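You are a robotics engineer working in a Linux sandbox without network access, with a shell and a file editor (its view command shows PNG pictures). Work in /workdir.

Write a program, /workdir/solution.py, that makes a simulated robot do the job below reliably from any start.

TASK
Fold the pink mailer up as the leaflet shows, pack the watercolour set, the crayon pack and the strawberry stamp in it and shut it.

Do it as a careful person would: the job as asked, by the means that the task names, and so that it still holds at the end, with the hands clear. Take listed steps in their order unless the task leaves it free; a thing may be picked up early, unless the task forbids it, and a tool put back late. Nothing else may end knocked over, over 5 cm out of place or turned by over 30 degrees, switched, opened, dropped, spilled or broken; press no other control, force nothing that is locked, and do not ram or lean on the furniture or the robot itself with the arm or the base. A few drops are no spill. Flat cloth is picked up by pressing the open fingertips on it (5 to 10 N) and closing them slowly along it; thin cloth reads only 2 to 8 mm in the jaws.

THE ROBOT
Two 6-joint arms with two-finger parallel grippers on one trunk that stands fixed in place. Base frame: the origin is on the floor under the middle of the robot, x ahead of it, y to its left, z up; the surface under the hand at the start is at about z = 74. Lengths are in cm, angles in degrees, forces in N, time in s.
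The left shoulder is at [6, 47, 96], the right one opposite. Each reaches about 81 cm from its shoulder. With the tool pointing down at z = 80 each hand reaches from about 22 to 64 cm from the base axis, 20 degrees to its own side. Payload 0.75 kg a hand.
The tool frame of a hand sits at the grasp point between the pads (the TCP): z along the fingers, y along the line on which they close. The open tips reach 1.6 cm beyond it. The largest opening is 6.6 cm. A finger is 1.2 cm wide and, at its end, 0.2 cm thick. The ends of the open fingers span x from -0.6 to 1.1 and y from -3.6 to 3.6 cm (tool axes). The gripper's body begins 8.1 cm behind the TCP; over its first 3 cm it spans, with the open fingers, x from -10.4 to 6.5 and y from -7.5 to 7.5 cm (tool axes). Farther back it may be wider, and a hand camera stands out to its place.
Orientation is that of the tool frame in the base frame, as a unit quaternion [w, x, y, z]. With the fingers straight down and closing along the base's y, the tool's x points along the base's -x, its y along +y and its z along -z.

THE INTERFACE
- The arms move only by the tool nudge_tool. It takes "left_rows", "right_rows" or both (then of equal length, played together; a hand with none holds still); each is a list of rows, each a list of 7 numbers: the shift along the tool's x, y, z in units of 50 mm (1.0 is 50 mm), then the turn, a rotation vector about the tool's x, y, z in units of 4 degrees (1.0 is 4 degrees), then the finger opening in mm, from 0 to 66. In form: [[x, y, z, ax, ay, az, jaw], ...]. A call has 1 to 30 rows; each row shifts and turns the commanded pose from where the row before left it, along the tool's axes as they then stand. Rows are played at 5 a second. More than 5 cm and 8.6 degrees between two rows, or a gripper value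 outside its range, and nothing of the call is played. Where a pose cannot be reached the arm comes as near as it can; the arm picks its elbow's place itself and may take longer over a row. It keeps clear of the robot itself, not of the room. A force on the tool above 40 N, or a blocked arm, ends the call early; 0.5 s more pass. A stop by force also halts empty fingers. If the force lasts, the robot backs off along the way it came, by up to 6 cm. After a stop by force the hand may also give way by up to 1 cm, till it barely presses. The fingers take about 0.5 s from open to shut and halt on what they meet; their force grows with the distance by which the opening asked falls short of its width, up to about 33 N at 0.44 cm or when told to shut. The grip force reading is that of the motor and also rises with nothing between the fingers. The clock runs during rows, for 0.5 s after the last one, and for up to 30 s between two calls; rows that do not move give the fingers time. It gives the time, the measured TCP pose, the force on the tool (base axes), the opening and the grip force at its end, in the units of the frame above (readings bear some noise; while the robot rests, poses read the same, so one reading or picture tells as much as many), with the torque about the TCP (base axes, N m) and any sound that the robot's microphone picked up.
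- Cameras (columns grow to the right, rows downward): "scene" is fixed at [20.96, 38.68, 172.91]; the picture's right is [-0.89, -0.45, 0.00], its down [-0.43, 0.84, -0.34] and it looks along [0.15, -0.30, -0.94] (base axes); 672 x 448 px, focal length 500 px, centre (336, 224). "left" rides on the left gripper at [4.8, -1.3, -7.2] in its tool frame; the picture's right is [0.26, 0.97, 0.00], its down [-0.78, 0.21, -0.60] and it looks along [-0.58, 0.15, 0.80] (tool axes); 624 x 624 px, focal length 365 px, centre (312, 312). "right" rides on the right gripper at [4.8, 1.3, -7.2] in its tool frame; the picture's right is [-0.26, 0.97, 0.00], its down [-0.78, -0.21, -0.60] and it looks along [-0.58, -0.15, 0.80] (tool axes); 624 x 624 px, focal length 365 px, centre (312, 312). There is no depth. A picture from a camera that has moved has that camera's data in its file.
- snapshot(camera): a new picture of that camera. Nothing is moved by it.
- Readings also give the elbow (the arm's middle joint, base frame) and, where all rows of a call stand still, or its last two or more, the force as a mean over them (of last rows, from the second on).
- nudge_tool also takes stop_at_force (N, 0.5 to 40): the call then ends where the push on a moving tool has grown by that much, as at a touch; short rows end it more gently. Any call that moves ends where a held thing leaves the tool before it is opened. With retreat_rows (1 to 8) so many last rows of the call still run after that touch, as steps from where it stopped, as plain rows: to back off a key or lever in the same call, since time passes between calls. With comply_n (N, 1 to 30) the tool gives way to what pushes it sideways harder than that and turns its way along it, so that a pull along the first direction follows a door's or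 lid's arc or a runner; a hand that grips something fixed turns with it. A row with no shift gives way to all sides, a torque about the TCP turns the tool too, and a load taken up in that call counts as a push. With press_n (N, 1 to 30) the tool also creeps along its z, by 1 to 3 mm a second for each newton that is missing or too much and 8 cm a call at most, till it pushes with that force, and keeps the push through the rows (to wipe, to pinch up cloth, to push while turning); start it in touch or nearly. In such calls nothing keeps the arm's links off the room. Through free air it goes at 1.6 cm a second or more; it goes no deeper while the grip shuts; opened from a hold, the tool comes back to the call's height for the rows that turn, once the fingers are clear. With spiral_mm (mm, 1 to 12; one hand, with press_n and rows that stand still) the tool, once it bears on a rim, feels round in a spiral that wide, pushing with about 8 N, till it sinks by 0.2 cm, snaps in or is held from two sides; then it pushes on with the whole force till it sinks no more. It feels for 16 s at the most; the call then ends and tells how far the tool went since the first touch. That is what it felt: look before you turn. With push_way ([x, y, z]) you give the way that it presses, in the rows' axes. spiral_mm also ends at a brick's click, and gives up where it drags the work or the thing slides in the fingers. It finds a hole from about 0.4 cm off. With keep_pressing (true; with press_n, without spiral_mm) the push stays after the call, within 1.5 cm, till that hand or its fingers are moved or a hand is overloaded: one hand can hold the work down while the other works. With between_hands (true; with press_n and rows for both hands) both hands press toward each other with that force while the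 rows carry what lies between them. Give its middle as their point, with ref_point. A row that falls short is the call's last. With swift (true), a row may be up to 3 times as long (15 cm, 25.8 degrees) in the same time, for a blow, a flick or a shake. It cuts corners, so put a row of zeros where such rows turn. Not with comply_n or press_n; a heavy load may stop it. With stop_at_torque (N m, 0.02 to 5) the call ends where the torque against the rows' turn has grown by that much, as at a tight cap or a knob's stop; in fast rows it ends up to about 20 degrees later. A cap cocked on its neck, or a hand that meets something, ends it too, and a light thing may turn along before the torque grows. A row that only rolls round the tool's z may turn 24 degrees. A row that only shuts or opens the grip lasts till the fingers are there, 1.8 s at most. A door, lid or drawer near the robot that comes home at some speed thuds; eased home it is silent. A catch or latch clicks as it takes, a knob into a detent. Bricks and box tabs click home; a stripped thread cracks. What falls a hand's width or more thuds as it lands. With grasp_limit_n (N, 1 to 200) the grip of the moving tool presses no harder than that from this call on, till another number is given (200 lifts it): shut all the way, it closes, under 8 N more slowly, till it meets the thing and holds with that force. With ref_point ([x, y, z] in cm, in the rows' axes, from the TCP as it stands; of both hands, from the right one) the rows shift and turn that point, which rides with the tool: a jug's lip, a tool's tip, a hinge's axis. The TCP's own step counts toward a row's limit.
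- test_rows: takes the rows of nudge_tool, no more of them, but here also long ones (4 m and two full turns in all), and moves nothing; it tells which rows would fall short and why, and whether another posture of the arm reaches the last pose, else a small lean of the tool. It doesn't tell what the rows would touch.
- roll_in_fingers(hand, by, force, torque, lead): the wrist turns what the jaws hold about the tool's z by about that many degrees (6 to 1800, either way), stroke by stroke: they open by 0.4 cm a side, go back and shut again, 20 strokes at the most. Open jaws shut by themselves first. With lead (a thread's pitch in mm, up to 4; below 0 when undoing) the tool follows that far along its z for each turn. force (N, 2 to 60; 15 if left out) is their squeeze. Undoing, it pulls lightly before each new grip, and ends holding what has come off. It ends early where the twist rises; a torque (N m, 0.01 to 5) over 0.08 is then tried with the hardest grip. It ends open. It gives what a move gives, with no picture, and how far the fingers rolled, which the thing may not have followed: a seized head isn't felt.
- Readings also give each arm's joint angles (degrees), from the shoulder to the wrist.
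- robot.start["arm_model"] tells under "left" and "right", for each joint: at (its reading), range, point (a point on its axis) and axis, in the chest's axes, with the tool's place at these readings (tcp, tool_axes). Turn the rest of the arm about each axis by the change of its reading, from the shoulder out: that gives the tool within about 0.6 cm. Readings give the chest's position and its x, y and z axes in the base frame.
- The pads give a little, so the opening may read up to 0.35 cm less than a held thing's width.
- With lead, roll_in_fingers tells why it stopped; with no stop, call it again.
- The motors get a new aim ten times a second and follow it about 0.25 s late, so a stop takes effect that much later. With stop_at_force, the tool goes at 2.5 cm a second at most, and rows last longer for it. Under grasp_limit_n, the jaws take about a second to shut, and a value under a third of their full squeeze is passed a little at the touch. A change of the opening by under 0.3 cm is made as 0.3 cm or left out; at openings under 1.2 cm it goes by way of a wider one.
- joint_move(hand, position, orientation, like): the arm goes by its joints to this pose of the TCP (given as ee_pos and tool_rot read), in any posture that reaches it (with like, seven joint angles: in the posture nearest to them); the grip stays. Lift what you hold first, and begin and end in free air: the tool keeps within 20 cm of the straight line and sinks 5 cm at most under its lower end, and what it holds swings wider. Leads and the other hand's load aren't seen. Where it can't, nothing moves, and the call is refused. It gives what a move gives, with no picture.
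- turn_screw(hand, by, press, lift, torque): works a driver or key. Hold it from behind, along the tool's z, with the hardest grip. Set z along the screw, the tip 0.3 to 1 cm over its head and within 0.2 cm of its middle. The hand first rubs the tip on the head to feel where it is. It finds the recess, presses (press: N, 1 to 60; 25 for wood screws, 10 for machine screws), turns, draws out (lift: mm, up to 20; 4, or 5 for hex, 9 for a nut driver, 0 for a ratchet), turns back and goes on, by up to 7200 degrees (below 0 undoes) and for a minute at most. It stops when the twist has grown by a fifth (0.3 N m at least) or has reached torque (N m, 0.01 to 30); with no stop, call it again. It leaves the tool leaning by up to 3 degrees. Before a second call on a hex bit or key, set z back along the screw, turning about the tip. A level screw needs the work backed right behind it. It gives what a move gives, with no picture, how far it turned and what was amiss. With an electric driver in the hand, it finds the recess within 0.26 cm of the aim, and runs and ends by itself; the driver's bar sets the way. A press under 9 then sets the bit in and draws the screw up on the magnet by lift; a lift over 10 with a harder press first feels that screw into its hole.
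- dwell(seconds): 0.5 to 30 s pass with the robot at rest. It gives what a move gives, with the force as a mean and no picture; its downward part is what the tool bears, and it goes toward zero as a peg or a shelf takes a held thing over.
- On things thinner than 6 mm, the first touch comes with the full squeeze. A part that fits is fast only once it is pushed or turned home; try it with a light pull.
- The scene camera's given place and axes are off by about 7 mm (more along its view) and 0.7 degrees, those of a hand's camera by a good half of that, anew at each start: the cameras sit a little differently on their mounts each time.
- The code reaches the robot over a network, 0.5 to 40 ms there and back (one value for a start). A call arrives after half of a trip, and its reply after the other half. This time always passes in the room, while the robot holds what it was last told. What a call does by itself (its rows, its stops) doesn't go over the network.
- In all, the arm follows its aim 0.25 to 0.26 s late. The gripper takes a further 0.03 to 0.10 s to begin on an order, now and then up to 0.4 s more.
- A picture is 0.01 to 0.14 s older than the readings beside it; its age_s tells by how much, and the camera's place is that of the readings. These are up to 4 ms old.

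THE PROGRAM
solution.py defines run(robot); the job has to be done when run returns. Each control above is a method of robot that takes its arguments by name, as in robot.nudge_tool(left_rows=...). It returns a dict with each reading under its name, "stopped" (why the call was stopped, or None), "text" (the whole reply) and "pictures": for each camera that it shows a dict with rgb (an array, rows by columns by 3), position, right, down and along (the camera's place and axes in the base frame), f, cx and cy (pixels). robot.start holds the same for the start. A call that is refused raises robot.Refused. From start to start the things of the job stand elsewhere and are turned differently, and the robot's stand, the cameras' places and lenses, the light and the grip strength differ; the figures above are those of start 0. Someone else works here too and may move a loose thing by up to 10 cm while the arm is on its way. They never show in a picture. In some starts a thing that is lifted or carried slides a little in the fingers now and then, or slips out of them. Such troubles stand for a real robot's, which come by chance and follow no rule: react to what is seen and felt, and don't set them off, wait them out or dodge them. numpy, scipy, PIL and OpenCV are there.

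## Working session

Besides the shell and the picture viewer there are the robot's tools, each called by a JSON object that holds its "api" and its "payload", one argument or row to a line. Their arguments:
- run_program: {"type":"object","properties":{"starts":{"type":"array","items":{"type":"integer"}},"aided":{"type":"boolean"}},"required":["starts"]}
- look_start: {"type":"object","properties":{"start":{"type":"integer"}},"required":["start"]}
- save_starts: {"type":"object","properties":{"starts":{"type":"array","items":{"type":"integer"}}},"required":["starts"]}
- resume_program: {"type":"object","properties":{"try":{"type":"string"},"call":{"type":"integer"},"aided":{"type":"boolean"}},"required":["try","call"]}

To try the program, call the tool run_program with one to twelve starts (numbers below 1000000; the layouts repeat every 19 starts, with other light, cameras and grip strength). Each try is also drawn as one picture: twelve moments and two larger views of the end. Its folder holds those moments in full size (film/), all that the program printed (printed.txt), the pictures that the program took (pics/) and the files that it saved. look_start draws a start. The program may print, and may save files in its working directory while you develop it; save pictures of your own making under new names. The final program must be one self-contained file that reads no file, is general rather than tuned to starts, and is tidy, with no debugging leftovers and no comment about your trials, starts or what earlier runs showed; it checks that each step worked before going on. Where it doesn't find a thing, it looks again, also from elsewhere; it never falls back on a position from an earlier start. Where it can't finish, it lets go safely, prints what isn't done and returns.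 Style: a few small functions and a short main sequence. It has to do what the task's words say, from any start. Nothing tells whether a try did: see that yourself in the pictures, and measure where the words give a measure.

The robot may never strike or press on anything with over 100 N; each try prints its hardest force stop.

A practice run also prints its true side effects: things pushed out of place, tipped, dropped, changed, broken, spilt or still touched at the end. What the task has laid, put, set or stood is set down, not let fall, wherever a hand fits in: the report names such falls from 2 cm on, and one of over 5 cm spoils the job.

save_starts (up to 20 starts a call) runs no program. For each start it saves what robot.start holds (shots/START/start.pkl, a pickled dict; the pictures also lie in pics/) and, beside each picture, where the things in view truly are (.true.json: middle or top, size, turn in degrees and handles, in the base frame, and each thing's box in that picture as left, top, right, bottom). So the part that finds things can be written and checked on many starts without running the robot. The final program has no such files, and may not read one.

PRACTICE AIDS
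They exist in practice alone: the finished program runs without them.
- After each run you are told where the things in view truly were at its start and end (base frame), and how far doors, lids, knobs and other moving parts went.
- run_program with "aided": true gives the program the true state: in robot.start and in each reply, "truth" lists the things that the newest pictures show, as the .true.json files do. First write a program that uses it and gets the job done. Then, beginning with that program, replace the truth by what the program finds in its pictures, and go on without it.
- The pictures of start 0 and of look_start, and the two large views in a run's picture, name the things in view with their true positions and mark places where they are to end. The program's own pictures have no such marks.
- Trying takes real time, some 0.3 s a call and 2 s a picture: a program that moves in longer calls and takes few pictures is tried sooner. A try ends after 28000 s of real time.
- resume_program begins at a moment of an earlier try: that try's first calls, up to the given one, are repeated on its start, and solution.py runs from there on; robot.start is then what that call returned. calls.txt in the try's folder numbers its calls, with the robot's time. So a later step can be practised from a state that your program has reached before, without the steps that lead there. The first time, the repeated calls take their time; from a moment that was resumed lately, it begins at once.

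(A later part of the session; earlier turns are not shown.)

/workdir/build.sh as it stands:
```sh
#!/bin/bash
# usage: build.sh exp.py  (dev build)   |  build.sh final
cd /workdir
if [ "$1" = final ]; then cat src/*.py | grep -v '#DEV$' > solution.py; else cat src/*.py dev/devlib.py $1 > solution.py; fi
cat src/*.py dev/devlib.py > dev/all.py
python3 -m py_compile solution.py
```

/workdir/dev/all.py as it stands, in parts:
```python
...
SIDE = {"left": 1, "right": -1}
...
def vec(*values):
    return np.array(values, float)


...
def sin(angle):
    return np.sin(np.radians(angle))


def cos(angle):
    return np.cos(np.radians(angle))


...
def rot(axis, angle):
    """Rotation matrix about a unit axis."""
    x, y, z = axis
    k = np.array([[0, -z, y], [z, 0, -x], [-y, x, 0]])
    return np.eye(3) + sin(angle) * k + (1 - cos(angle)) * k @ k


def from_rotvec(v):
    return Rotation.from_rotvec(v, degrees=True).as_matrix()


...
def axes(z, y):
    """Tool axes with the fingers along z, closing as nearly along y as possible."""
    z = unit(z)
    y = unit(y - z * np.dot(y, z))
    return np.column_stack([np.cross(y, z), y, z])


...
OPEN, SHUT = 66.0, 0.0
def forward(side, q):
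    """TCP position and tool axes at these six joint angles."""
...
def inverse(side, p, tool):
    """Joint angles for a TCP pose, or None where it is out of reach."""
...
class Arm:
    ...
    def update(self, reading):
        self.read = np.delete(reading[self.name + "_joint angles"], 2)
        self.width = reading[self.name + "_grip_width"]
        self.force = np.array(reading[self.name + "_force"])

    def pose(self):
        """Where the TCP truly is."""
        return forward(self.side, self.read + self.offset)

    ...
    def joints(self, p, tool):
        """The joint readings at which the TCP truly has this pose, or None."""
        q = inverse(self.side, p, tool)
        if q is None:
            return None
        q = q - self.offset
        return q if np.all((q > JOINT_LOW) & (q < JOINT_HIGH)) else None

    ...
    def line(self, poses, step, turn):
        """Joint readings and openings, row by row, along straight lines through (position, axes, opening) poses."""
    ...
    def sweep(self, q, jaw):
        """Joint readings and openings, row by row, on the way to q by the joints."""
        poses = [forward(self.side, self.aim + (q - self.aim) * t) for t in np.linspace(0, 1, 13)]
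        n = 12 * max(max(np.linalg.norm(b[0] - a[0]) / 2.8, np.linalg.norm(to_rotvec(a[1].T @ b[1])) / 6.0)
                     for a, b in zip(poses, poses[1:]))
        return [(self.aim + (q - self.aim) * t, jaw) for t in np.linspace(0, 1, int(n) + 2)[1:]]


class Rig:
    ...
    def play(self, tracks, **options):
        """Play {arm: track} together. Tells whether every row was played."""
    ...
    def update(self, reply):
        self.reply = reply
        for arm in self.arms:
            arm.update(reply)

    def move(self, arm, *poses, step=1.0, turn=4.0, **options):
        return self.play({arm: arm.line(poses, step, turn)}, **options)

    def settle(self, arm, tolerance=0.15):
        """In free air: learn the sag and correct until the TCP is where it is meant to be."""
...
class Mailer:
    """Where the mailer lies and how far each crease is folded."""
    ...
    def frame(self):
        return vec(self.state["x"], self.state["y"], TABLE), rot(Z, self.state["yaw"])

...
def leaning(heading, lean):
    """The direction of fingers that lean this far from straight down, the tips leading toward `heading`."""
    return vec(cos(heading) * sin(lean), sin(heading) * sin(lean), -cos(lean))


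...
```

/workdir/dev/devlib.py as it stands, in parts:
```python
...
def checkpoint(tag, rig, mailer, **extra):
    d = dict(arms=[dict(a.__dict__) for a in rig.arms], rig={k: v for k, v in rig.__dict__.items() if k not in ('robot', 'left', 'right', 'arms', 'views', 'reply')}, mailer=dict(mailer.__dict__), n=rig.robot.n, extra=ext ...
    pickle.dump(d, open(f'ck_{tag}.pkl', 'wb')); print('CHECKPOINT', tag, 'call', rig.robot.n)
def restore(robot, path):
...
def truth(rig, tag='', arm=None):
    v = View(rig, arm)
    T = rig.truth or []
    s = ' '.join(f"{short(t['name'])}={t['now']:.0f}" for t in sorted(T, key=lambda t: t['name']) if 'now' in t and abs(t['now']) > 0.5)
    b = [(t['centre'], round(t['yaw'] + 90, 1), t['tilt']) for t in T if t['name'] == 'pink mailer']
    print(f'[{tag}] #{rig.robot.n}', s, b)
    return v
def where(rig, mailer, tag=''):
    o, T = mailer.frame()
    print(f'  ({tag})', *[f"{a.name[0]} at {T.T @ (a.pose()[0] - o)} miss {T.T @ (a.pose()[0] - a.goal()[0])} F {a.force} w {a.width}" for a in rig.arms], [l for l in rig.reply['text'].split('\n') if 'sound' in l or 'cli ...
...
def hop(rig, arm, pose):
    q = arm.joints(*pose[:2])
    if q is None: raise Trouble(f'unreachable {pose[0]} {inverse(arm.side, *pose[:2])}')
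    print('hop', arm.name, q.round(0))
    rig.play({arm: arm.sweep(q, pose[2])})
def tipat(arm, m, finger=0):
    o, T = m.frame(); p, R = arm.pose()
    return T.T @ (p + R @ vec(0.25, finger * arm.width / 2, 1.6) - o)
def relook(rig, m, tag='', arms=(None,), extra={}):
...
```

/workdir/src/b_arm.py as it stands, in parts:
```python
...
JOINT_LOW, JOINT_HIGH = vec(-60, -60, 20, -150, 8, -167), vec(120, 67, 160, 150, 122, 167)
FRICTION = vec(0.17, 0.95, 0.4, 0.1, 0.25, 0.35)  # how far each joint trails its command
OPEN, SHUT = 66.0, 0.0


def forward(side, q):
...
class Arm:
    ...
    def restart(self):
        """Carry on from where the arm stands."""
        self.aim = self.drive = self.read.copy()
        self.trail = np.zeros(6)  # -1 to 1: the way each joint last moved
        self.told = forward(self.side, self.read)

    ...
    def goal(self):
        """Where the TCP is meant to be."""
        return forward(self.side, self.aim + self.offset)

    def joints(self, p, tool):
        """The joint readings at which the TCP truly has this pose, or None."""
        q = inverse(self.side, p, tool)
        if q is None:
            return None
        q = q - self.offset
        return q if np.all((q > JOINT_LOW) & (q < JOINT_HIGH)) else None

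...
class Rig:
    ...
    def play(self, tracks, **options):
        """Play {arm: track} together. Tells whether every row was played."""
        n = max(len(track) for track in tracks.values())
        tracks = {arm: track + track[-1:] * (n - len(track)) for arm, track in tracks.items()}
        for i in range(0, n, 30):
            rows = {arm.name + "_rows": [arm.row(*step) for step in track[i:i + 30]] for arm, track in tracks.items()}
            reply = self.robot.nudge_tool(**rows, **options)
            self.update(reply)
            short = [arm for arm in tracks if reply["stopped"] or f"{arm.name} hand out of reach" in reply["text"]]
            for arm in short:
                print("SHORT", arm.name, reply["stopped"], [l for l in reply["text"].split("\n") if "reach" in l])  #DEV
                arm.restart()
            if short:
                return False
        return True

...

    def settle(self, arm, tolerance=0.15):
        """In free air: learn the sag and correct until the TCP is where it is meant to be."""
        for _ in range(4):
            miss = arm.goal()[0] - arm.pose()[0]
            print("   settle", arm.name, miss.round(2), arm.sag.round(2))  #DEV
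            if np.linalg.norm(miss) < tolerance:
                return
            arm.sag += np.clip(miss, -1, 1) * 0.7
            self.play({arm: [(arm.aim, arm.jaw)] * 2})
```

View /tmp/m.png

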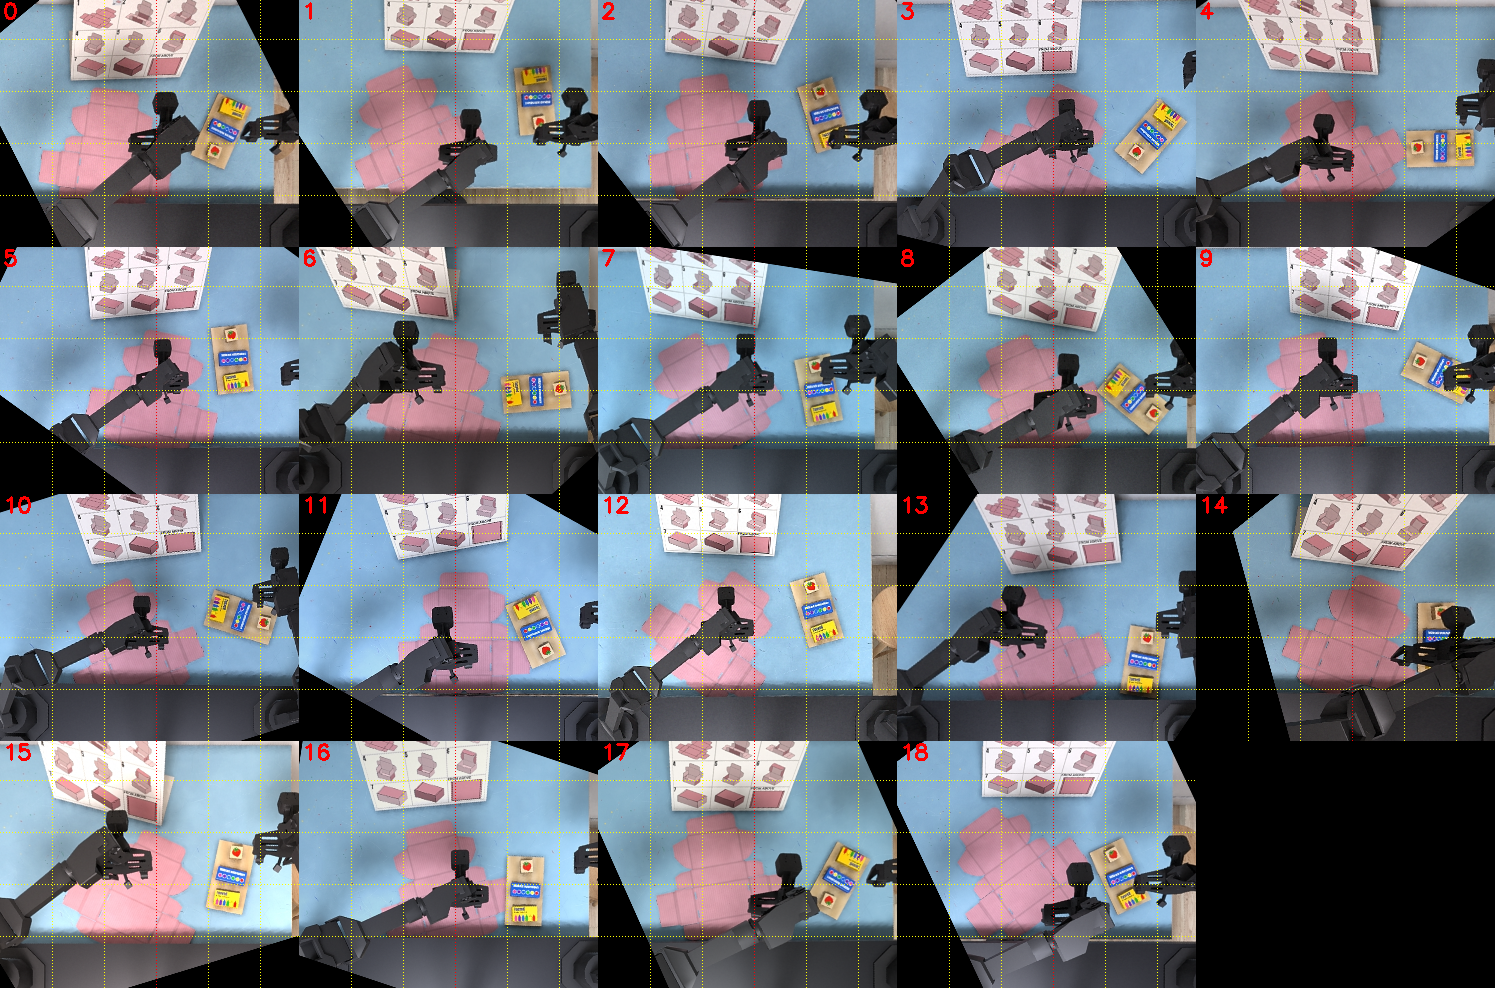

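```bash
cd /workdir && cat >> dev/devlib.py <<'EOF'
def hand(m, point, heading, lean, roll=0, jaw=SHUT, finger=0):
    """roll 0: y level, camera below; roll +90: y upright with +y down"""
    o, T = m.frame()
    z = leaning(heading, lean)
    tool = T @ axes(z, rot(Z, heading) @ Y) @ rot(Z, roll)
    return o + T @ np.array(point, float) - tool @ vec(0.25, finger * jaw / 20, 1.6), tool, jaw
def drag(rig, arm, m, point, heading, lean, jaw, goal, depth=0.5):
    s0 = vec(*[m.state[k] for k in ('x', 'y', 'yaw')])
    poses = []
    for t in np.linspace(0, 1, 7):
        m.state.update(zip(('x', 'y', 'yaw'), s0 + (vec(*goal) - s0) * t))
        poses.append(hand(m, (*point, -depth), heading, lean, 0, jaw))
    rig.move(arm, *poses, step=0.8, turn=3)
EOF
cat > dev/e6.py <<'EOF'
def run(robot):
    rig, m = restore(robot, '/workdir/runs/005_start5/ck_ready.pkl')
    L, R = rig.arms
    for a in rig.arms: a.sag = np.zeros(3); a.drive = a.aim
    R.sag = vec(0, .5, .6); L.sag = vec(.1, .2, .1)
    H = lambda z: hand(m, (-2, -3, z), 90, 30, 0, 45)
    hop(rig, R, H(8)); rig.move(R, H(1.5)); rig.settle(R); rig.move(R, H(-0.4), step=0.5)
    drag(rig, R, m, (-2, -3), 90, 30, 45, (31, 11, 12))
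    where(rig, m, 'dragged'); relook(rig, m, 'dragged'); print(tipat(R, m))
    checkpoint('A', rig, m)
    S = lambda v, z, j=OPEN: hand(m, (21.3, v, z), -90, 45, -90, j, 1)
    hop(rig, L, S(18, 8)); print(L.pose()[1].round(2))
    rig.move(L, S(17, 1.2)); rig.settle(L); relook(rig, m, 'near')
    rig.move(L, S(16.8, 0), S(14.9, 0), step=0.4); print(tipat(L, m, 1), L.force)
    rig.move(L, S(14.9, 0.7), S(14.7, 1.6), step=0.3); rig.update(rig.robot.dwell(seconds=3)); print(tipat(L, m, 1), L.force); truth(rig, 'lifted'); truth(rig, 'lifted', L)
    rig.move(L, S(17, 1.4)); truth(rig, 'released')
    checkpoint('lifted', rig, m)
    rig.move(L, S(17, 1.2, SHUT), S(16.8, 0.05, SHUT), S(14.6, 0.05, SHUT), step=0.5); print(tipat(L, m, 1), L.force); truth(rig, 'under')
    A = lambda a, r, v, heading, lean: hand(m, (6.65 + r * cos(a), v, r * sin(a)), heading, lean, -90)
    for w in ((10, 14.3, 12.5, -95, 50), (20, 13, 10.5, -110, 55), (35, 10, 9, -125, 55), (50, 7.5, 8, -135, 55), (70, 6, 7.5, -145, 55), (90, 6, 7, -145, 55), (110, 6, 7, -145, 50), (125, 6, 7, -145, 50), (138, 6, 7, -145, 50)):
        rig.move(L, A(*w), step=0.8); print(tipat(L, m), L.force, L.read); truth(rig, str(w[0]))
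    rig.update(rig.robot.dwell(seconds=10))
    rig.move(L, A(110, 6, 7, -145, 50), A(80, 6, 7, -145, 55), A(50, 8, 10, -145, 55), A(45, 12, 20, -125, 55)); truth(rig, 'free'); truth(rig, 'free', L)
    checkpoint('back', rig, m)
EOF
./build.sh dev/e6.py; cd dev; python3 - <<'EOF'
exec(open('all.py').read())
m=Mailer(31,11,12)
for r in (90,-90): print(r, hand(m,(21,15,0),-90,45,r,OPEN,1)[1].round(2), inverse(1,*hand(m,(21,15,0),-90,45,r,OPEN,1)[:2]))
print(hand(m,(0,0,0),90,30)[1], inverse(-1,*hand(m,(0,0,0),90,30)[:2]))
EOF
```

```text
90 [[ 0.98  0.15  0.15]
 [ 0.21 -0.69 -0.69]
 [-0.    0.71 -0.71]] [ -0.29  43.45 109.68  74.53  45.92 128.03]
-90 [[-0.98 -0.15  0.15]
 [-0.21  0.69 -0.69]
 [-0.   -0.71 -0.71]] [  6.09  37.52 107.48  71.44  45.16 -39.74]
[[ 0.18 -0.98 -0.1 ]
 [-0.85 -0.21  0.49]
 [-0.5   0.   -0.87]] [ 60.29  57.47  61.    29.7   42.19 -60.57]
```

{"api": "resume_program", "payload": {
  "try": "005_start5",
  "call": 34,
  "aided": true
}}

```text
start 5: the program ran to its end; ended at 135 s after 45 calls; force stops 0; side effects: prize is still touched; picture: runs/013_start5/film.png
truly, at the start (base frame, cm): pink mailer middle [31.0, 2.2, 74.1], turned -102.0 degrees; watercolour set middle [52.5, -29.1, 75.7], turned -86.0 degrees; pink mailer inside top [31.4, 2.2, 74.3], turned -102.0 degrees; crayon pack middle [43.7, -30.0, 75.7], turned -81.0 degrees; strawberry stamp middle [61.2, -28.2, 75.8], turned -79.0 degrees; pink mailer back wall middle [40.9, 0.1, 74.1], turned to -0.0 degrees (shut 90.0, open 0.0); pink mailer left outer wall middle [34.1, 16.2, 74.1], turned to 0.0 degrees (shut 90.0, open 0.0); pink mailer left back ear middle [43.6, 13.3, 74.1], turned to 0.0 degrees (shut 90.0, open 0.0); pink mailer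 front wall middle [21.2, 4.4, 74.1], turned to 0.0 degrees (shut 90.0, open 0.0); pink mailer left wall top middle [34.8, 19.8, 74.1], turned to 0.0 degrees (shut 90.0, open 0.0); pink mailer lid middle [50.5, -2.0, 74.1], turned to 0.0 degrees (shut 90.0, open 0.0); pink mailer right outer wall middle [28.0, -11.7, 74.1], turned to 0.0 degrees (shut 90.0, open 0.0); pink mailer right back ear middle [37.9, -13.1, 74.1], turned to 0.0 degrees (shut 90.0, open 0.0); pink mailer left front ear middle [24.2, 17.5, 74.1], turned to -0.0 degrees (shut 90.0, open 0.0); pink mailer left lid wing middle [53.2, 10.0, 74.1], turned to 0.0 degrees (shut 90.0, open 0.0); pink mailer left inner wall middle [35.6, 23.4, 74.1], turned to 0.0 degrees (shut 90.0, open 0.0)
truly, at the end (base frame, cm): pink mailer middle [33.0, 9.1, 74.1], turned -105.0 degrees; watercolour set middle [52.5, -29.1, 75.7], turned -86.0 degrees; pink mailer inside top [33.4, 9.0, 74.3], turned -105.0 degrees; crayon pack middle [43.7, -30.0, 75.7], turned -81.0 degrees; strawberry stamp middle [61.2, -28.2, 75.8], turned -79.0 degrees; pink mailer front wall middle [23.3, 11.7, 74.2], turned to 0.1 degrees (shut 90.0, open 0.0); pink mailer back wall middle [42.7, 6.6, 74.1], turned to -0.0 degrees (shut 90.0, open 0.0); pink mailer left inner wall middle [38.5, 30.1, 74.2], turned to 0.0 degrees (shut 90.0, open 0.0); pink mailer right outer wall middle [29.4, -4.7, 74.2], turned to 0.0 degrees (shut 90.0, open 0.0); pink mailer left wall top middle [37.6, 26.5, 74.2], turned to 0.0 degrees (shut 90.0, open 0.0); pink mailer right front ear middle [20.0, -1.4, 74.2], turned to 0.0 degrees (shut 90.0, open 0.0); pink mailer left back ear middle [46.0, 19.7, 74.2], turned to 0.0 degrees (shut 90.0, open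 0.0); pink mailer right wall top middle [28.5, -8.3, 74.2], turned to -0.0 degrees (shut 90.0, open 0.0); pink mailer left outer wall middle [36.6, 22.9, 74.1], turned to 0.0 degrees (shut 90.0, open 0.0); pink mailer right back ear middle [39.2, -6.4, 74.2], turned to 0.0 degrees (shut 90.0, open 0.0); pink mailer left front ear middle [26.8, 24.7, 74.2], turned to 0.0 degrees (shut 90.0, open 0.0)
truly, parts that move: pink mailer back wall turns from 90 (shut) to 0 (open) degrees: -0 at the start, -0 to -0 on the way, -0 at the end; pink mailer left outer wall turns from 90 (shut) to 0 (open) degrees: 0 at the start, 0 to 0 on the way, 0 at the end; pink mailer left back ear turns from 90 (shut) to 0 (open) degrees: 0 at the start, 0 to 0 on the way, 0 at the end; pink mailer front wall turns from 90 (shut) to 0 (open) degrees: 0 at the start, 0 to 0.1 on the way, 0.1 at the end; pink mailer left wall top turns from 90 (shut) to 0 (open) degrees: 0 at the start, 0 to 0 on the way, 0 at the end; pink mailer lid turns from 90 (shut) to 0 (open) degrees: 0 at the start, 0 to 0 on the way, 0 at the end; pink mailer right outer wall turns from 90 (shut) to 0 (open) degrees: 0 at the start, 0 to 0.1 on the way, 0 at the end; pink mailer right back ear turns from 90 (shut) to 0 (open) degrees: 0 at the start, 0 to 0.1 on the way, 0 at the end
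hop right [ 61.  25. 105.  25.  20. -33.]
   settle right [0.04 0.18 0.14] [0.  0.5 0.6]
   settle right [-0.09  0.08  0.11] [0.03 0.63 0.69]
   settle right [ 0.03 -0.16 -0.03] [-0.03  0.69  0.77]
   settle right [ 0.07 -0.2  -0.05] [-0.01  0.58  0.75]
  (dragged) l at [22.02 25.89 30.22] miss [-0.56  0.49  0.2 ] F [ 2.8 -0.1  0.1] w 6.6 r at [-1.35 -3.65  1.99] miss [ 0.65 -0.06  0.98] F [ -9.2 -17.5  13.8] w 4.55 []
[dragged] #43  [([33.0, 9.0, 74.2], -15.0, 0)]
    fit 18 1.02 [32.48 10.56  8.46]
[-2.54 -2.51  0.48]
CHECKPOINT A call 43
hop left [  3.  30.  99.  56.  56. -26.]
[[-0.99 -0.1   0.09]
 [-0.14  0.69 -0.71]
 [ 0.01 -0.71 -0.7 ]]
   settle left [0.23 0.16 0.21] [0.1 0.2 0.1]
   settle left [0.11 0.18 0.06] [0.26 0.31 0.25]
   settle left [-0.02  0.03  0.  ] [0.33 0.44 0.29]
[near] #48  [([33.0, 9.0, 74.1], -15.0, 0)]
    fit 29 1.36 [32.77  9.51  7.07]
[21.6  15.36 -0.04] [-12.9   7.9   9.5]
[21.51 14.78  1.54] [ 9.8 -0.9 -8. ]
[lifted] #52  [([33.0, 9.1, 74.1], -15.0, 0)]
[lifted] #53  [([33.0, 9.1, 74.1], -15.0, 0)]
[released] #55  [([33.0, 9.1, 74.1], -15.0, 0)]
CHECKPOINT lifted call 55
[21.43 14.6   0.09] [-10.6   3.1   6.5]
[under] #57  [([33.0, 9.1, 74.1], -15.0, 0)]
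[20.72 12.67  2.28] [-8.9  1.3  1.1] [  6.9  46.8  90.9  64.6  58.  -38.4]
[10] #59  [([33.0, 9.1, 74.1], -15.0, 0)]
[19.04 10.59  4.59] [-14.7   1.1   4.7] [  8.4  50.1  81.4  59.3  72.  -39.5]
[20] #61  [([33.0, 9.1, 74.1], -15.0, 0)]
[14.91  9.28  5.57] [-13.6   3.    2.8] [ 12.3  50.5  78.1  52.6  80.8 -41.3]
[35] #63  [([33.0, 9.1, 74.1], -15.0, 0)]
[11.72  8.2   5.92] [-10.7   2.4   3.4] [ 15.9  50.5  77.3  49.2  85.1 -44.4]
[50] #65  [([33.0, 9.1, 74.1], -15.0, 0)]
[8.82 7.75 5.8 ] [-15.2   4.3   3.8] [ 19.3  51.3  75.9  45.3  89.5 -47.6]
[70] #67  [([33.0, 9.1, 74.1], -15.0, 0)]
[6.81 7.34 5.74] [14.7 -4.4 -6.4] [ 20.9  48.9  81.   45.9  86.8 -48.4]
[90] #69  [([33.0, 9.1, 74.1], -15.0, 0)]
[4.84 7.25 5.64] [13.  -5.6 -6.6] [ 23.2  43.8  88.5  44.5  80.1 -48.8]
[110] #71  [([33.0, 9.1, 74.1], -15.0, 0)]
[3.44 7.37 4.92] [12.6 -4.5 -7.3] [ 24.1  43.   91.9  45.   77.8 -49.8]
[125] #73  [([33.0, 9.1, 74.1], -15.0, 0)]
[2.46 7.35 4.06] [ 9.  -4.3 -6.9] [ 24.8  42.9  94.3  45.8  75.6 -51.4]
[138] #75  [([33.0, 9.1, 74.1], -15.0, 0)]
[free] #78  [([33.0, 9.1, 74.1], -15.0, 0)]
[free] #79  [([33.0, 9.1, 74.1], -15.0, 0)]
CHECKPOINT back call 79
```

```bash
cd /workdir && python3 - <<'EOF'
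import re
s=open('dev/devlib.py').read()
s=s[:s.index('def hand(m, point')]
s+='''def hand(m, point, heading, lean, roll=0, jaw=SHUT, finger=0):
    """roll 0: y level, camera below; roll -90: y upright with +y down. z is that of the lowest corner"""
    o, T = m.frame()
    tool = T @ axes(leaning(heading, lean), rot(Z, heading) @ Y) @ rot(Z, roll)
    return o + T @ np.array(point, float) - tool @ vec(0.25, finger * jaw / 20, 1.6) + Z * (np.abs(tool[2, :2]) @ (0.6, 0.2)), tool, jaw
def both(rig, poses, step=1.0, turn=4.0):
    return rig.play({a: a.line(p, step, turn) for a, p in poses.items()})
def hops(rig, poses):
    rig.play({a: a.sweep(a.joints(*p[:2]), p[2]) for a, p in poses.items()})
def drag(rig, m, goal, u=10, v=13.5, depth=0.25, lean=30):
    P = lambda a, z: hand(m, (u, v * a.side, z), -70 * a.side - m.state['yaw'], lean)
    hops(rig, {a: P(a, 7) for a in rig.arms})
    both(rig, {a: [P(a, 1.5)] for a in rig.arms})
    for a in rig.arms: rig.settle(a, 0.25)
    both(rig, {a: [P(a, -depth)] for a in rig.arms}, 0.5)
    s0 = vec(*[m.state[k] for k in ('x', 'y', 'yaw')]); d = vec(*goal) - s0
    tracks = {a: [] for a in rig.arms}
    for t in np.linspace(0, 1, int(np.abs(d * (1, 1, 0.4)).max() / 0.8) + 2):
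        m.state.update(zip(('x', 'y', 'yaw'), s0 + d * t))
        for a in rig.arms: tracks[a].append((a.joints(*P(a, -depth)[:2]), SHUT))
    rig.play(tracks); where(rig, m, 'dragged')
    both(rig, {a: [P(a, 4)] for a in rig.arms})
'''
open('dev/devlib.py','w').write(s)
EOF
cat > dev/e6.py <<'EOF'
def run(robot):
    rig, m = restore(robot, '/workdir/runs/005_start5/ck_ready.pkl')
    L, R = rig.arms
    for a in rig.arms: a.sag = np.zeros(3); a.drive = a.aim
    R.sag = vec(0, .5, .6); L.sag = vec(.1, .2, .1)
    drag(rig, m, (31, 11, 12)); relook(rig, m, 'dragged')
    H = lambda z: hand(m, (-2, -3, z), 90, 30, 0, 45)
    rig.move(R, H(4)); rig.move(R, H(1.5)); rig.settle(R); rig.move(R, H(-0.3), step=0.5)
    checkpoint('A', rig, m)
    S = lambda v, z, j=OPEN: hand(m, (21.3, v, z), -90, 45, -90, j, 1)
    hop(rig, L, S(18, 6))
    rig.move(L, S(17, 1.2)); rig.settle(L); relook(rig, m, 'near')
    rig.move(L, S(16.8, -.15), S(14.9, -.15), step=0.4); print(tipat(L, m, 1), L.force)
    rig.move(L, S(14.9, 0.6), S(14.7, 1.5), step=0.3); rig.update(rig.robot.dwell(seconds=3)); print(tipat(L, m, 1), L.force); truth(rig, 'lifted'); truth(rig, 'lifted', L)
    rig.move(L, S(17, 1.4)); truth(rig, 'released')
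    checkpoint('lifted', rig, m)
    rig.move(L, S(17, 1.2, SHUT), S(16.8, -0.1, SHUT), S(14.6, -0.1, SHUT), step=0.5); print(tipat(L, m, 1), L.force); truth(rig, 'under')
    A = lambda a, r, v, heading, lean: hand(m, (6.65 + r * cos(a), v, r * sin(a)), heading, lean, -90)
    for w in ((10, 14.3, 12.5, -95, 50), (20, 13, 10.5, -110, 55), (35, 10, 9, -125, 55), (50, 7.5, 8, -135, 55), (70, 6, 7.5, -145, 55), (90, 6, 7, -145, 55), (110, 6, 7, -145, 50), (125, 6, 7, -145, 50), (138, 6, 7, -145, 50)):
        rig.move(L, A(*w), step=0.8); print(tipat(L, m), L.force); truth(rig, str(w[0]))
    rig.update(rig.robot.dwell(seconds=10))
    rig.move(L, A(110, 6, 7, -145, 50), A(80, 6, 7, -145, 55), A(50, 8, 10, -145, 55), A(45, 12, 20, -125, 55)); truth(rig, 'free'); truth(rig, 'free', L)
    checkpoint('back', rig, m)
EOF
./build.sh dev/e6.py
```

```text
(no output)
```

{"api": "resume_program", "payload": {
  "try": "005_start5",
  "call": 34,
  "aided": true
}}

```text
start 5: the program ran to its end; ended at 142 s after 49 calls; force stops 0; side effects: prize is still touched; picture: runs/014_start5/film.png
truly, at the start (base frame, cm): pink mailer middle [31.0, 2.2, 74.1], turned -102.0 degrees; watercolour set middle [52.5, -29.1, 75.7], turned -86.0 degrees; pink mailer inside top [31.4, 2.2, 74.3], turned -102.0 degrees; crayon pack middle [43.7, -30.0, 75.7], turned -81.0 degrees; strawberry stamp middle [61.2, -28.2, 75.8], turned -79.0 degrees; pink mailer back wall middle [40.9, 0.1, 74.1], turned to -0.0 degrees (shut 90.0, open 0.0); pink mailer left outer wall middle [34.1, 16.2, 74.1], turned to 0.0 degrees (shut 90.0, open 0.0); pink mailer left back ear middle [43.6, 13.3, 74.1], turned to 0.0 degrees (shut 90.0, open 0.0); pink mailer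 front wall middle [21.2, 4.4, 74.1], turned to 0.0 degrees (shut 90.0, open 0.0); pink mailer left wall top middle [34.8, 19.8, 74.1], turned to 0.0 degrees (shut 90.0, open 0.0); pink mailer lid middle [50.5, -2.0, 74.1], turned to 0.0 degrees (shut 90.0, open 0.0); pink mailer right outer wall middle [28.0, -11.7, 74.1], turned to 0.0 degrees (shut 90.0, open 0.0); pink mailer right back ear middle [37.9, -13.1, 74.1], turned to 0.0 degrees (shut 90.0, open 0.0); pink mailer left front ear middle [24.2, 17.5, 74.1], turned to -0.0 degrees (shut 90.0, open 0.0); pink mailer left lid wing middle [53.2, 10.0, 74.1], turned to 0.0 degrees (shut 90.0, open 0.0); pink mailer left inner wall middle [35.6, 23.4, 74.1], turned to 0.0 degrees (shut 90.0, open 0.0)
truly, at the end (base frame, cm): pink mailer middle [32.1, 9.9, 74.1], turned -86.0 degrees; watercolour set middle [52.5, -29.1, 75.7], turned -86.0 degrees; pink mailer inside top [32.5, 9.9, 74.3], turned -86.0 degrees; crayon pack middle [43.7, -30.0, 75.7], turned -81.0 degrees; strawberry stamp middle [61.2, -28.2, 75.8], turned -79.0 degrees; pink mailer front wall middle [22.1, 9.1, 74.2], turned to 0.0 degrees (shut 90.0, open 0.0); pink mailer right outer wall middle [33.2, -4.3, 74.1], turned to 0.0 degrees (shut 90.0, open 0.0); pink mailer back wall middle [42.2, 10.7, 74.1], turned to -0.0 degrees (shut 90.0, open 0.0); pink mailer right front ear middle [23.3, -4.3, 74.2], turned to 0.0 degrees (shut 90.0, open 0.0); pink mailer left back ear middle [41.0, 24.1, 74.2], turned to 0.0 degrees (shut 90.0, open 0.0); pink mailer left lid wing middle [51.2, 23.7, 74.2], turned to 0.0 degrees (shut 90.0, open 0.0); pink mailer right wall top middle [33.5, -8.0, 74.2], turned to 0.0 degrees (shut 90.0, open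 0.0); pink mailer right back ear middle [43.1, -2.8, 74.2], turned to 0.0 degrees (shut 90.0, open 0.0); pink mailer left outer wall middle [31.0, 24.1, 74.1], turned to 0.0 degrees (shut 90.0, open 0.0); pink mailer left inner wall middle [30.4, 31.5, 74.2], turned to 0.0 degrees (shut 90.0, open 0.0); pink mailer left wall top middle [30.7, 27.8, 74.2], turned to 0.0 degrees (shut 90.0, open 0.0)
truly, parts that move: pink mailer back wall turns from 90 (shut) to 0 (open) degrees: -0 at the start, -0 to -0 on the way, -0 at the end; pink mailer left outer wall turns from 90 (shut) to 0 (open) degrees: 0 at the start, 0 to 0 on the way, 0 at the end; pink mailer left back ear turns from 90 (shut) to 0 (open) degrees: 0 at the start, 0 to 0 on the way, 0 at the end; pink mailer front wall turns from 90 (shut) to 0 (open) degrees: 0 at the start, 0 to 0 on the way, 0 at the end; pink mailer left wall top turns from 90 (shut) to 0 (open) degrees: 0 at the start, 0 to 0 on the way, 0 at the end; pink mailer lid turns from 90 (shut) to 0 (open) degrees: 0 at the start, 0 to 0 on the way, 0 at the end; pink mailer right outer wall turns from 90 (shut) to 0 (open) degrees: 0 at the start, 0 to 0 on the way, 0 at the end; pink mailer right back ear turns from 90 (shut) to 0 (open) degrees: 0 at the start, -0.1 to 0 on the way, 0 at the end
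   settle left [ 0.22 -0.06  0.08] [0.1 0.2 0.1]
   settle right [ 0.2  -0.02 -0.15] [0.  0.5 0.6]
  (dragged) l at [10.15 13.69  1.97] miss [ 0.23 -0.39  0.41] F [ 8.4 -4.7 -3.2] w 0.0 r at [  9.98 -14.08   1.94] miss [ 0.29 -0.09  0.38] F [-12.2 -15.9   8.2] w 0.0 []
[dragged] #40  [([32.0, 10.2, 74.2], 7.0, 0)]
    fit 199 0.05 [31.76  9.79  6.5 ]
   settle right [-0.16 -0.06  0.21] [0.  0.5 0.6]
   settle right [-0.11 -0.06  0.24] [-0.11  0.46  0.75]
   settle right [0.08 0.07 0.33] [-0.19  0.41  0.92]
   settle right [0.1  0.23 0.44] [-0.14  0.46  1.15]
CHECKPOINT A call 47
hop left [  5.  33.  98.  57.  56. -28.]
   settle left [0.22 0.24 0.13] [0.1 0.2 0.1]
   settle left [0.   0.09 0.12] [0.25 0.36 0.19]
   settle left [-0.05  0.01  0.07] [0.25 0.43 0.28]
[near] #52  [([32.0, 10.2, 74.2], 7.0, 0)]
    fit 224 0.04 [31.75  9.78  6.42]
[21.28 14.86  0.03] [-10.7   3.5   5.6]
[21.34 14.65  1.67] [ 4.3 -1.  -6.8]
[lifted] #56  [([32.0, 9.9, 74.2], 5.0, 0)]
[lifted] #57  [([32.0, 9.9, 74.2], 5.0, 0)]
[released] #59  [([32.0, 9.9, 74.2], 5.0, 0)]
CHECKPOINT lifted call 59
[21.32 14.65 -0.02] [-10.    3.    5.8]
[under] #61  [([32.1, 9.9, 74.1], 5.0, 0)]
[20.7  12.61  2.23] [-3.   0.5 -5.7]
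[10] #63  [([32.1, 9.9, 74.1], 5.0, 0)]
[18.95 10.51  4.53] [-13.8   2.3   5.4]
[20] #65  [([32.1, 9.9, 74.1], 5.0, 0)]
[14.87  9.09  5.71] [-8.2  1.4  1.5]
[35] #67  [([32.1, 9.9, 74.1], 5.0, 0)]
[11.52  8.12  5.87] [-12.6   2.7   2.7]
[50] #69  [([32.1, 9.9, 74.1], 5.0, 0)]
[8.89 7.66 5.99] [-14.1   4.4   3.9]
[70] #71  [([32.1, 9.9, 74.1], 5.0, 0)]
[6.8  7.31 6.08] [14.1 -5.1 -7.1]
[90] #73  [([32.1, 9.9, 74.1], 5.0, 0)]
[4.92 7.21 6.  ] [12.9 -4.8 -6. ]
[110] #75  [([32.1, 9.9, 74.1], 5.0, 0)]
[3.57 7.22 5.17] [12.8 -4.6 -7.1]
[125] #77  [([32.1, 9.9, 74.1], 5.0, 0)]
[2.47 7.23 4.34] [ 9.9 -3.5 -4.2]
[138] #79  [([32.1, 9.9, 74.1], 5.0, 0)]
[free] #82  [([32.1, 9.9, 74.1], 4.0, 0)]
[free] #83  [([32.1, 9.9, 74.1], 4.0, 0)]
CHECKPOINT back call 83
```

```bash
cd /workdir && python3 - <<'EOF'
s=open('src/b_arm.py').read()
s=s.replace("""            self.update(reply)
            short =""","""            self.update(reply)
            for a in tracks: LOG.append((a.name, inverse(a.side, *a.told), a.read, a.aim, a.drive, a.trail, a.force, reply["time_s"]))  #DEV
            short =""")
s=s.replace("OPEN, SHUT = 66.0, 0.0\n","OPEN, SHUT = 66.0, 0.0\nLOG = []  #DEV\n")
open('src/b_arm.py','w').write(s)
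EOF
cat > dev/e7.py <<'EOF'
def run(robot):
    rig, m = restore(robot, '/workdir/runs/005_start5/ck_ready.pkl')
    L, R = rig.arms
    for a in rig.arms: a.sag = np.zeros(3); a.drive = a.aim
    m.state.update(x=34, y=0, yaw=0)
    rng = np.random.default_rng(0)
    for k in range(10):
        P = {}
        for a in rig.arms:
            while True:
                w = ((rng.uniform(0, 16), a.side * rng.uniform(17, 30), rng.uniform(6, 12)), -a.side * rng.uniform(50, 120), rng.uniform(0, 50), -a.side * rng.choice([0, 90]))
                p = hand(m, *w)
                q = a.joints(*p[:2])
                if q is not None and q[4] > 18: break
            P[a] = p
        hops(rig, P)
        for d in ((0, 0, -2), (0, 0, 0.3), (0, 0, 0.3), (0, 0, 1), (2, 0, 0), (-.5, 0, 0), (-2, 0, 0), (0, 2, 0), (0, -.5, 0), (0, -2, 0), (0, 0, 0)):
            P = {a: (p[0] + d, p[1], p[2]) for a, p in P.items()}
            try: both(rig, {a: [p] for a, p in P.items()}, 0.5)
            except Trouble: break
    pickle.dump(LOG, open('log.pkl', 'wb'))
EOF
./build.sh dev/e7.py
```

```text
(no output)
```

{"api": "resume_program", "payload": {
  "try": "005_start5",
  "call": 34
}}

```text
start 5: the program ran to its end; ended at 240 s after 120 calls; force stops 0; side effects: none; picture: runs/015_start5/film.png
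truly, at the start (base frame, cm): pink mailer middle [31.0, 2.2, 74.1], turned -102.0 degrees; watercolour set middle [52.5, -29.1, 75.7], turned -86.0 degrees; pink mailer inside top [31.4, 2.2, 74.3], turned -102.0 degrees; crayon pack middle [43.7, -30.0, 75.7], turned -81.0 degrees; strawberry stamp middle [61.2, -28.2, 75.8], turned -79.0 degrees; pink mailer back wall middle [40.9, 0.1, 74.1], turned to -0.0 degrees (shut 90.0, open 0.0); pink mailer left outer wall middle [34.1, 16.2, 74.1], turned to 0.0 degrees (shut 90.0, open 0.0); pink mailer left back ear middle [43.6, 13.3, 74.1], turned to 0.0 degrees (shut 90.0, open 0.0); pink mailer front wall middle [21.2, 4.4, 74.1], turned to 0.0 degrees (shut 90.0, open 0.0); pink mailer left wall top middle [34.8, 19.8, 74.1], turned to 0.0 degrees (shut 90.0, open 0.0); pink mailer lid middle [50.5, -2.0, 74.1], turned to 0.0 degrees (shut 90.0, open 0.0); pink mailer right outer wall middle [28.0, -11.7, 74.1], turned to 0.0 degrees (shut 90.0, open 0.0); pink mailer right back ear middle [37.9, -13.1, 74.1], turned to 0.0 degrees (shut 90.0, open 0.0); pink mailer left front ear middle [24.2, 17.5, 74.1], turned to -0.0 degrees (shut 90.0, open 0.0); pink mailer left lid wing middle [53.2, 10.0, 74.1], turned to 0.0 degrees (shut 90.0, open 0.0); pink mailer left inner wall middle [35.6, 23.4, 74.1], turned to 0.0 degrees (shut 90.0, open 0.0)
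truly, at the end (base frame, cm): pink mailer middle [31.0, 2.2, 74.1], turned -102.0 degrees; watercolour set middle [52.5, -29.1, 75.7], turned -86.0 degrees; pink mailer inside top [31.4, 2.2, 74.3], turned -102.0 degrees; crayon pack middle [43.7, -30.0, 75.7], turned -81.0 degrees; strawberry stamp middle [61.2, -28.2, 75.8], turned -79.0 degrees; pink mailer right lid wing middle [48.0, -14.0, 74.1], turned to 0.0 degrees (shut 90.0, open 0.0); pink mailer left inner wall middle [35.6, 23.4, 74.1], turned to 0.0 degrees (shut 90.0, open 0.0); pink mailer left wall top middle [34.8, 19.8, 74.1], turned to 0.0 degrees (shut 90.0, open 0.0); prize board middle [52.5, -29.1, 74.4], turned -84.0 degrees; pink mailer left back ear middle [43.6, 13.3, 74.1], turned to 0.0 degrees (shut 90.0, open 0.0); pink mailer left outer wall middle [34.1, 16.2, 74.1], turned to 0.0 degrees (shut 90.0, open 0.0); pink mailer right back ear middle [37.9, -13.1, 74.1], turned to 0.0 degrees (shut 90.0, open 0.0); pink mailer lid middle [50.5, -2.0, 74.1], turned to 0.0 degrees (shut 90.0, open 0.0); pink mailer left lid wing middle [53.2, 10.0, 74.1], turned to 0.0 degrees (shut 90.0, open 0.0); pink mailer tuck flap middle [59.8, -4.0, 74.1], turned to -0.0 degrees (shut 90.0, open 0.0); pink mailer left front ear middle [24.2, 17.5, 74.1], turned to -0.0 degrees (shut 90.0, open 0.0)
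truly, parts that move: pink mailer back wall turns from 90 (shut) to 0 (open) degrees: -0 at the start, -0 to -0 on the way, -0 at the end; pink mailer left outer wall turns from 90 (shut) to 0 (open) degrees: 0 at the start, 0 to 0 on the way, 0 at the end; pink mailer left back ear turns from 90 (shut) to 0 (open) degrees: 0 at the start, 0 to 0 on the way, 0 at the end; pink mailer front wall turns from 90 (shut) to 0 (open) degrees: 0 at the start, 0 to 0 on the way, 0 at the end; pink mailer left wall top turns from 90 (shut) to 0 (open) degrees: 0 at the start, 0 to 0 on the way, 0 at the end; pink mailer lid turns from 90 (shut) to 0 (open) degrees: 0 at the start, 0 to 0 on the way, 0 at the end; pink mailer right outer wall turns from 90 (shut) to 0 (open) degrees: 0 at the start, 0 to 0 on the way, 0 at the end; pink mailer right back ear turns from 90 (shut) to 0 (open) degrees: 0 at the start, 0 to 0 on the way, 0 at the end
```

```bash
cd /workdir/dev && python3 - <<'EOF'
exec(open('all.py').read())
log=pickle.load(open('../runs/015_start5/log.pkl','rb'))
for name in ('right',):
    L=[l for l in log if l[0]==name]
    prev=None
    for i,(n,cmd,read,aim,drive,trail,F,t) in enumerate(L[:38]):
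        s=SIDE[n]
        print(i, read.round(0)[[1,2,4]], 'cmd-read',(cmd-read).round(2)[:5],'moved',(read-prev).round(1)[:5] if prev is not None else '', 'err',(forward(s,read)[0]-forward(s,aim)[0]).round(2))
        prev=read
EOF
```

```text
0 [ 13. 125.  39.] cmd-read [ 0.04  0.93  0.5   0.81 -0.46] moved  err [-0.01 -0.07 -0.01]
1 [ 16. 125.  35.] cmd-read [ 0.04  0.85  0.53  0.52 -0.61] moved [ 0.   3.2  0.6  1.4 -3.5] err [-0.08 -0.02 -0.03]
2 [ 16. 125.  36.] cmd-read [ 0.04 -1.16  0.33  0.57 -0.07] moved [ 0.  -0.3  0.  -0.3  0.5] err [-0.15 -0.09 -0.17]
3 [ 15. 125.  36.] cmd-read [ 0.04 -1.01  0.11  0.42 -0.13] moved [ 0.  -0.7  0.  -0.1  0.6] err [-0.18 -0.08 -0.07]
4 [ 13. 125.  38.] cmd-read [-0.06 -0.87 -0.34  0.51  0.  ] moved [ 0.1 -1.7 -0.4 -0.7  1.7] err [-0.08 -0.01  0.04]
5 [ 16. 121.  40.] cmd-read [-0.21  0.82 -0.64  0.44  0.2 ] moved [-1.8  2.6 -3.7 -0.3  1.6] err [-0.18 -0.19 -0.19]
6 [ 15. 122.  39.] cmd-read [ 0.14 -1.08  0.47  0.67 -0.41] moved [ 0.3 -0.6  0.7 -0.1 -0.3] err [ 0.01 -0.19 -0.08]
7 [ 13. 126.  38.] cmd-read [ 0.27 -0.86  0.41  0.79 -0.43] moved [ 1.6 -2.6  4.   0.4 -1.8] err [ 0.05 -0.19  0.03]
8 [ 14. 124.  38.] cmd-read [ 0.27  0.84 -0.58  0.47  0.13] moved [ 3.   1.6 -2.1 -0.2  0.3] err [-0.08 -0.24 -0.16]
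9 [ 14. 124.  38.] cmd-read [-0.1  -0.89  0.81  0.6  -0.41] moved [-0.7  0.   0.   0.   0.3] err [ 0.07 -0.12 -0.16]
10 [ 12. 126.  38.] cmd-read [-0.24 -0.98  0.75  0.99 -0.72] moved [-2.9 -1.8  2.3  0.1 -0.4] err [ 0.09 -0.07  0.07]
11 [ 12. 126.  38.] cmd-read [-0.24 -0.98  0.75  0.99 -0.72] moved [0. 0. 0. 0. 0.] err [ 0.09 -0.07  0.07]
12 [ 22. 119.  45.] cmd-read [-0.27  0.87 -0.69  0.67  0.21] moved [-19.8  10.1  -6.7  63.2   7.5] err [-0.34  0.01 -0.27]
13 [ 26. 119.  45.] cmd-read [-0.07  0.63 -0.13  0.29 -0.28] moved [-0.2  3.4 -0.3  3.4 -0.7] err [-0.01 -0.08 -0.21]
14 [ 25. 119.  45.] cmd-read [-0.07 -1.19 -0.13  0.16 -0.1 ] moved [ 0.  -0.5  0.  -0.5  0. ] err [ 0.01 -0.1  -0.22]
15 [ 25. 119.  45.] cmd-read [-0.07 -1.13 -0.14  0.39  0.09] moved [ 0.  -0.6  0.  -0.7  0. ] err [ 0.01 -0.13 -0.18]
16 [ 23. 119.  45.] cmd-read [-0.07 -0.91 -0.28  0.37  0.55] moved [ 0.  -1.8  0.  -1.5  0.2] err [ 0.06 -0.17 -0.07]
17 [ 26. 114.  46.] cmd-read [-0.33  0.79 -0.44  0.31  0.2 ] moved [-0.2  2.6 -4.6 -2.3  1.2] err [-0.2   0.09 -0.2 ]
18 [ 25. 115.  46.] cmd-read [-0.14 -1.42  0.74  0.8  -0.24] moved [ 0.  -0.3  0.8  0.3  0. ] err [-0.08  0.06 -0.27]
19 [ 23. 120.  45.] cmd-read [ 0.2  -1.2   0.4   0.47 -0.34] moved [ 0.4 -2.6  5.   2.7 -1. ] err [-0.13 -0.03 -0.22]
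20 [ 23. 120.  43.] cmd-read [ 0.09  0.8  -0.45  0.44 -0.04] moved [ 3.3  0.1 -0.8  1.8 -2.1] err [-0.06 -0.01 -0.04]
21 [ 23. 119.  43.] cmd-read [-0.24  0.11  0.27  0.25  0.45] moved [-0.8  0.1 -0.1 -0.4  0.4] err [ 0.13  0.   -0.06]
22 [ 23. 120.  45.] cmd-read [-0.35 -1.19  0.48  0.11  0.51] moved [-3.1 -0.3  1.  -1.7  1.8] err [-0.04  0.05 -0.22]
23 [ 23. 120.  45.] cmd-read [-0.35 -1.19  0.48  0.11  0.51] moved [0. 0. 0. 0. 0.] err [-0.04  0.05 -0.22]
24 [ 26. 111.  46.] cmd-read [ 0.2   0.75 -0.27  0.51  0.08] moved [  4.    3.9  -9.2 -12.7   0.8] err [-0.09 -0.06 -0.17]
25 [ 29. 111.  44.] cmd-read [ 0.2   1.04  0.21  0.79 -0.24] moved [ 0.   2.6 -0.2  2.5 -1.4] err [ 0.2  -0.04  0.15]
26 [ 29. 111.  45.] cmd-read [ 0.2  -1.08  0.11  0.95  0.01] moved [ 0.   0.   0.1 -0.7  0.1] err [ 0.01 -0.13 -0.29]
27 [ 29. 111.  45.] cmd-read [ 0.2  -1.24  0.19  0.71  0.16] moved [ 0.  -0.5 -0.1 -0.2  0.2] err [ 0.11 -0.09 -0.17]
28 [ 27. 111.  46.] cmd-read [ 0.1  -1.28  0.04  0.12  0.23] moved [ 0.1 -1.4  0.  -0.7  0.7] err [ 0.09  0.06 -0.13]
29 [ 30. 106.  47.] cmd-read [-0.24  0.72 -0.34  0.58  0.14] moved [-0.6  2.4 -4.6 -2.7  1.5] err [-0.17 -0.02 -0.26]
30 [ 29. 108.  47.] cmd-read [ 0.1  -1.51  0.6   0.63 -0.39] moved [-0.1 -0.3  1.1  0.7 -0.2] err [-0.08 -0.15 -0.41]
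31 [ 27. 112.  45.] cmd-read [ 0.26 -1.4   0.67  0.5  -0.51] moved [ 0.7 -2.6  4.8  2.4 -1.4] err [-0.03 -0.05 -0.25]
32 [ 27. 111.  44.] cmd-read [ 0.24  0.71 -0.11  1.02 -0.41] moved [ 2.9  0.4 -1.2  0.4 -1.6] err [-0.02 -0.1  -0.18]
33 [ 27. 111.  44.] cmd-read [-0.12 -0.17  0.62  0.93  0.13] moved [-0.7  0.1  0.1 -0.2  0.2] err [ 0.1 -0.1 -0.3]
34 [ 26. 112.  46.] cmd-read [-0.21 -1.33  0.73  0.84  0.17] moved [-2.8 -0.7  1.3 -1.   1.6] err [-0.06 -0.05 -0.28]
35 [ 26. 112.  46.] cmd-read [-0.21 -1.33  0.73  0.74  0.07] moved [0.  0.  0.  0.1 0.1] err [-0.07 -0.02 -0.25]
36 [ 19. 111.  47.] cmd-read [ 0.42 -1.3  -0.44 -0.3  -0.03] moved [ 14.4  -7.3  -1.3 -59.3   1.1] err [-0.12 -0.18 -0.26]
37 [ 22. 112.  44.] cmd-read [ 0.22  0.75  0.62  0.51 -0.71] moved [ 0.2  2.4  0.5 -0.4 -3.1] err [-0.   -0.15 -0.07]
```

```bash
cd /workdir/dev && cat > fitA.py <<'EOF'
exec(open('all.py').read())
log=pickle.load(open(sys.argv[1],'rb'))
for name in ('left','right'):
    L=[l for l in log if l[0]==name]; s=SIDE[name]
    cmd=np.array([l[1] for l in L]); read=np.array([l[2] for l in L]); mv=np.diff(read,axis=0,prepend=read[:1]); tr=np.array([l[5] for l in L])
    W=(np.abs(mv)>0.25)*(np.abs(tr)>0.99)*(np.sign(mv)==np.sign(tr))
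    poses=[forward(s,c) for c in cmd]; p0=vec(35,15*s,102)
    def res(x,useA=1):
        Rm=from_rotvec(x[3:6]*useA)
        q=np.array([inverse(s,p0+Rm@(p-p0)+x[:3]*useA,Rm@T) for p,T in poses])
        return (q-read-x[6:12]*np.sign(mv))*W
    r=least_squares(lambda x:res(x).ravel(),np.zeros(12),loss='soft_l1',f_scale=0.2)
    e=res(r.x); print(name,'A',r.x[:6],'fric',r.x[6:],'rms',np.sqrt((e**2).sum(0)/W.sum(0)), 'mean', e.sum(0)/W.sum(0), W.sum(0))
EOF
python3 fitA.py ../runs/015_start5/log.pkl
```

```text
left A [ 0.06  0.03  0.   -0.61  0.63 -0.03] fric [0.15 1.   0.45 0.21 0.22 0.24] rms [0.08 0.29 0.23 0.42 0.24 0.37] mean [-0.   -0.07 -0.02  0.02  0.06  0.  ] [55 84 77 60 78 83]
right A [ 0.04 -0.01 -0.25 -0.37  0.29  0.06] fric [0.21 1.01 0.5  0.08 0.27 0.18] rms [0.11 0.25 0.21 0.27 0.21 0.35] mean [ 0.   -0.03 -0.03  0.02 -0.06 -0.06] [58 86 75 46 77 80]
```

```bash
cd /workdir && python3 - <<'EOF'
s=open('src/b_arm.py').read()
i=s.index("    def settle(self")
s=s[:i]+'''    def approach(self, arm, *poses, **options):
        """Move in free air and learn from where the hand comes to rest."""
        self.move(arm, *poses, **options)
        arm.learn()

    def align(self, arm):
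        """In free air: name the present pose outright, so that later rows add to a command that is known."""
        p, tool = forward(arm.side, arm.read)
        told = p, tool
        self.update(self.robot.joint_move(hand=arm.name, position=p.tolist(), like=np.insert(arm.read, 2, 0).tolist(),
                                          orientation=np.roll(Rotation.from_matrix(tool).as_quat(), 1).tolist()))
        arm.restart()
        arm.told = told
'''
s=s.replace('''    def joints(self, p, tool):''','''    def learn(self):
        self.sag = np.clip(self.sag + self.goal()[0] - self.pose()[0], -1, 1)
        print("   learn", self.name, self.sag.round(2))  #DEV

    def joints(self, p, tool):''')
s=s.replace("FRICTION = vec(0.17, 0.95, 0.4, 0.1, 0.25, 0.35)","FRICTION = vec(0.18, 1.0, 0.47, 0.15, 0.25, 0.22)")
open('src/b_arm.py','w').write(s)
s=open('dev/e7.py').read()
s=s.replace("    m.state.update(x=34","    for a in rig.arms: rig.align(a); print(rig.reply['text'][:300])\n    m.state.update(x=34").replace("range(10)","range(8)").replace("rng.uniform(0, 16), a.side * rng.uniform(17, 30)","rng.uniform(0, 20), a.side * rng.uniform(13, 20)")
open('dev/e7.py','w').write(s)
EOF
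./build.sh dev/e7.py
```

```text
(no output)
```

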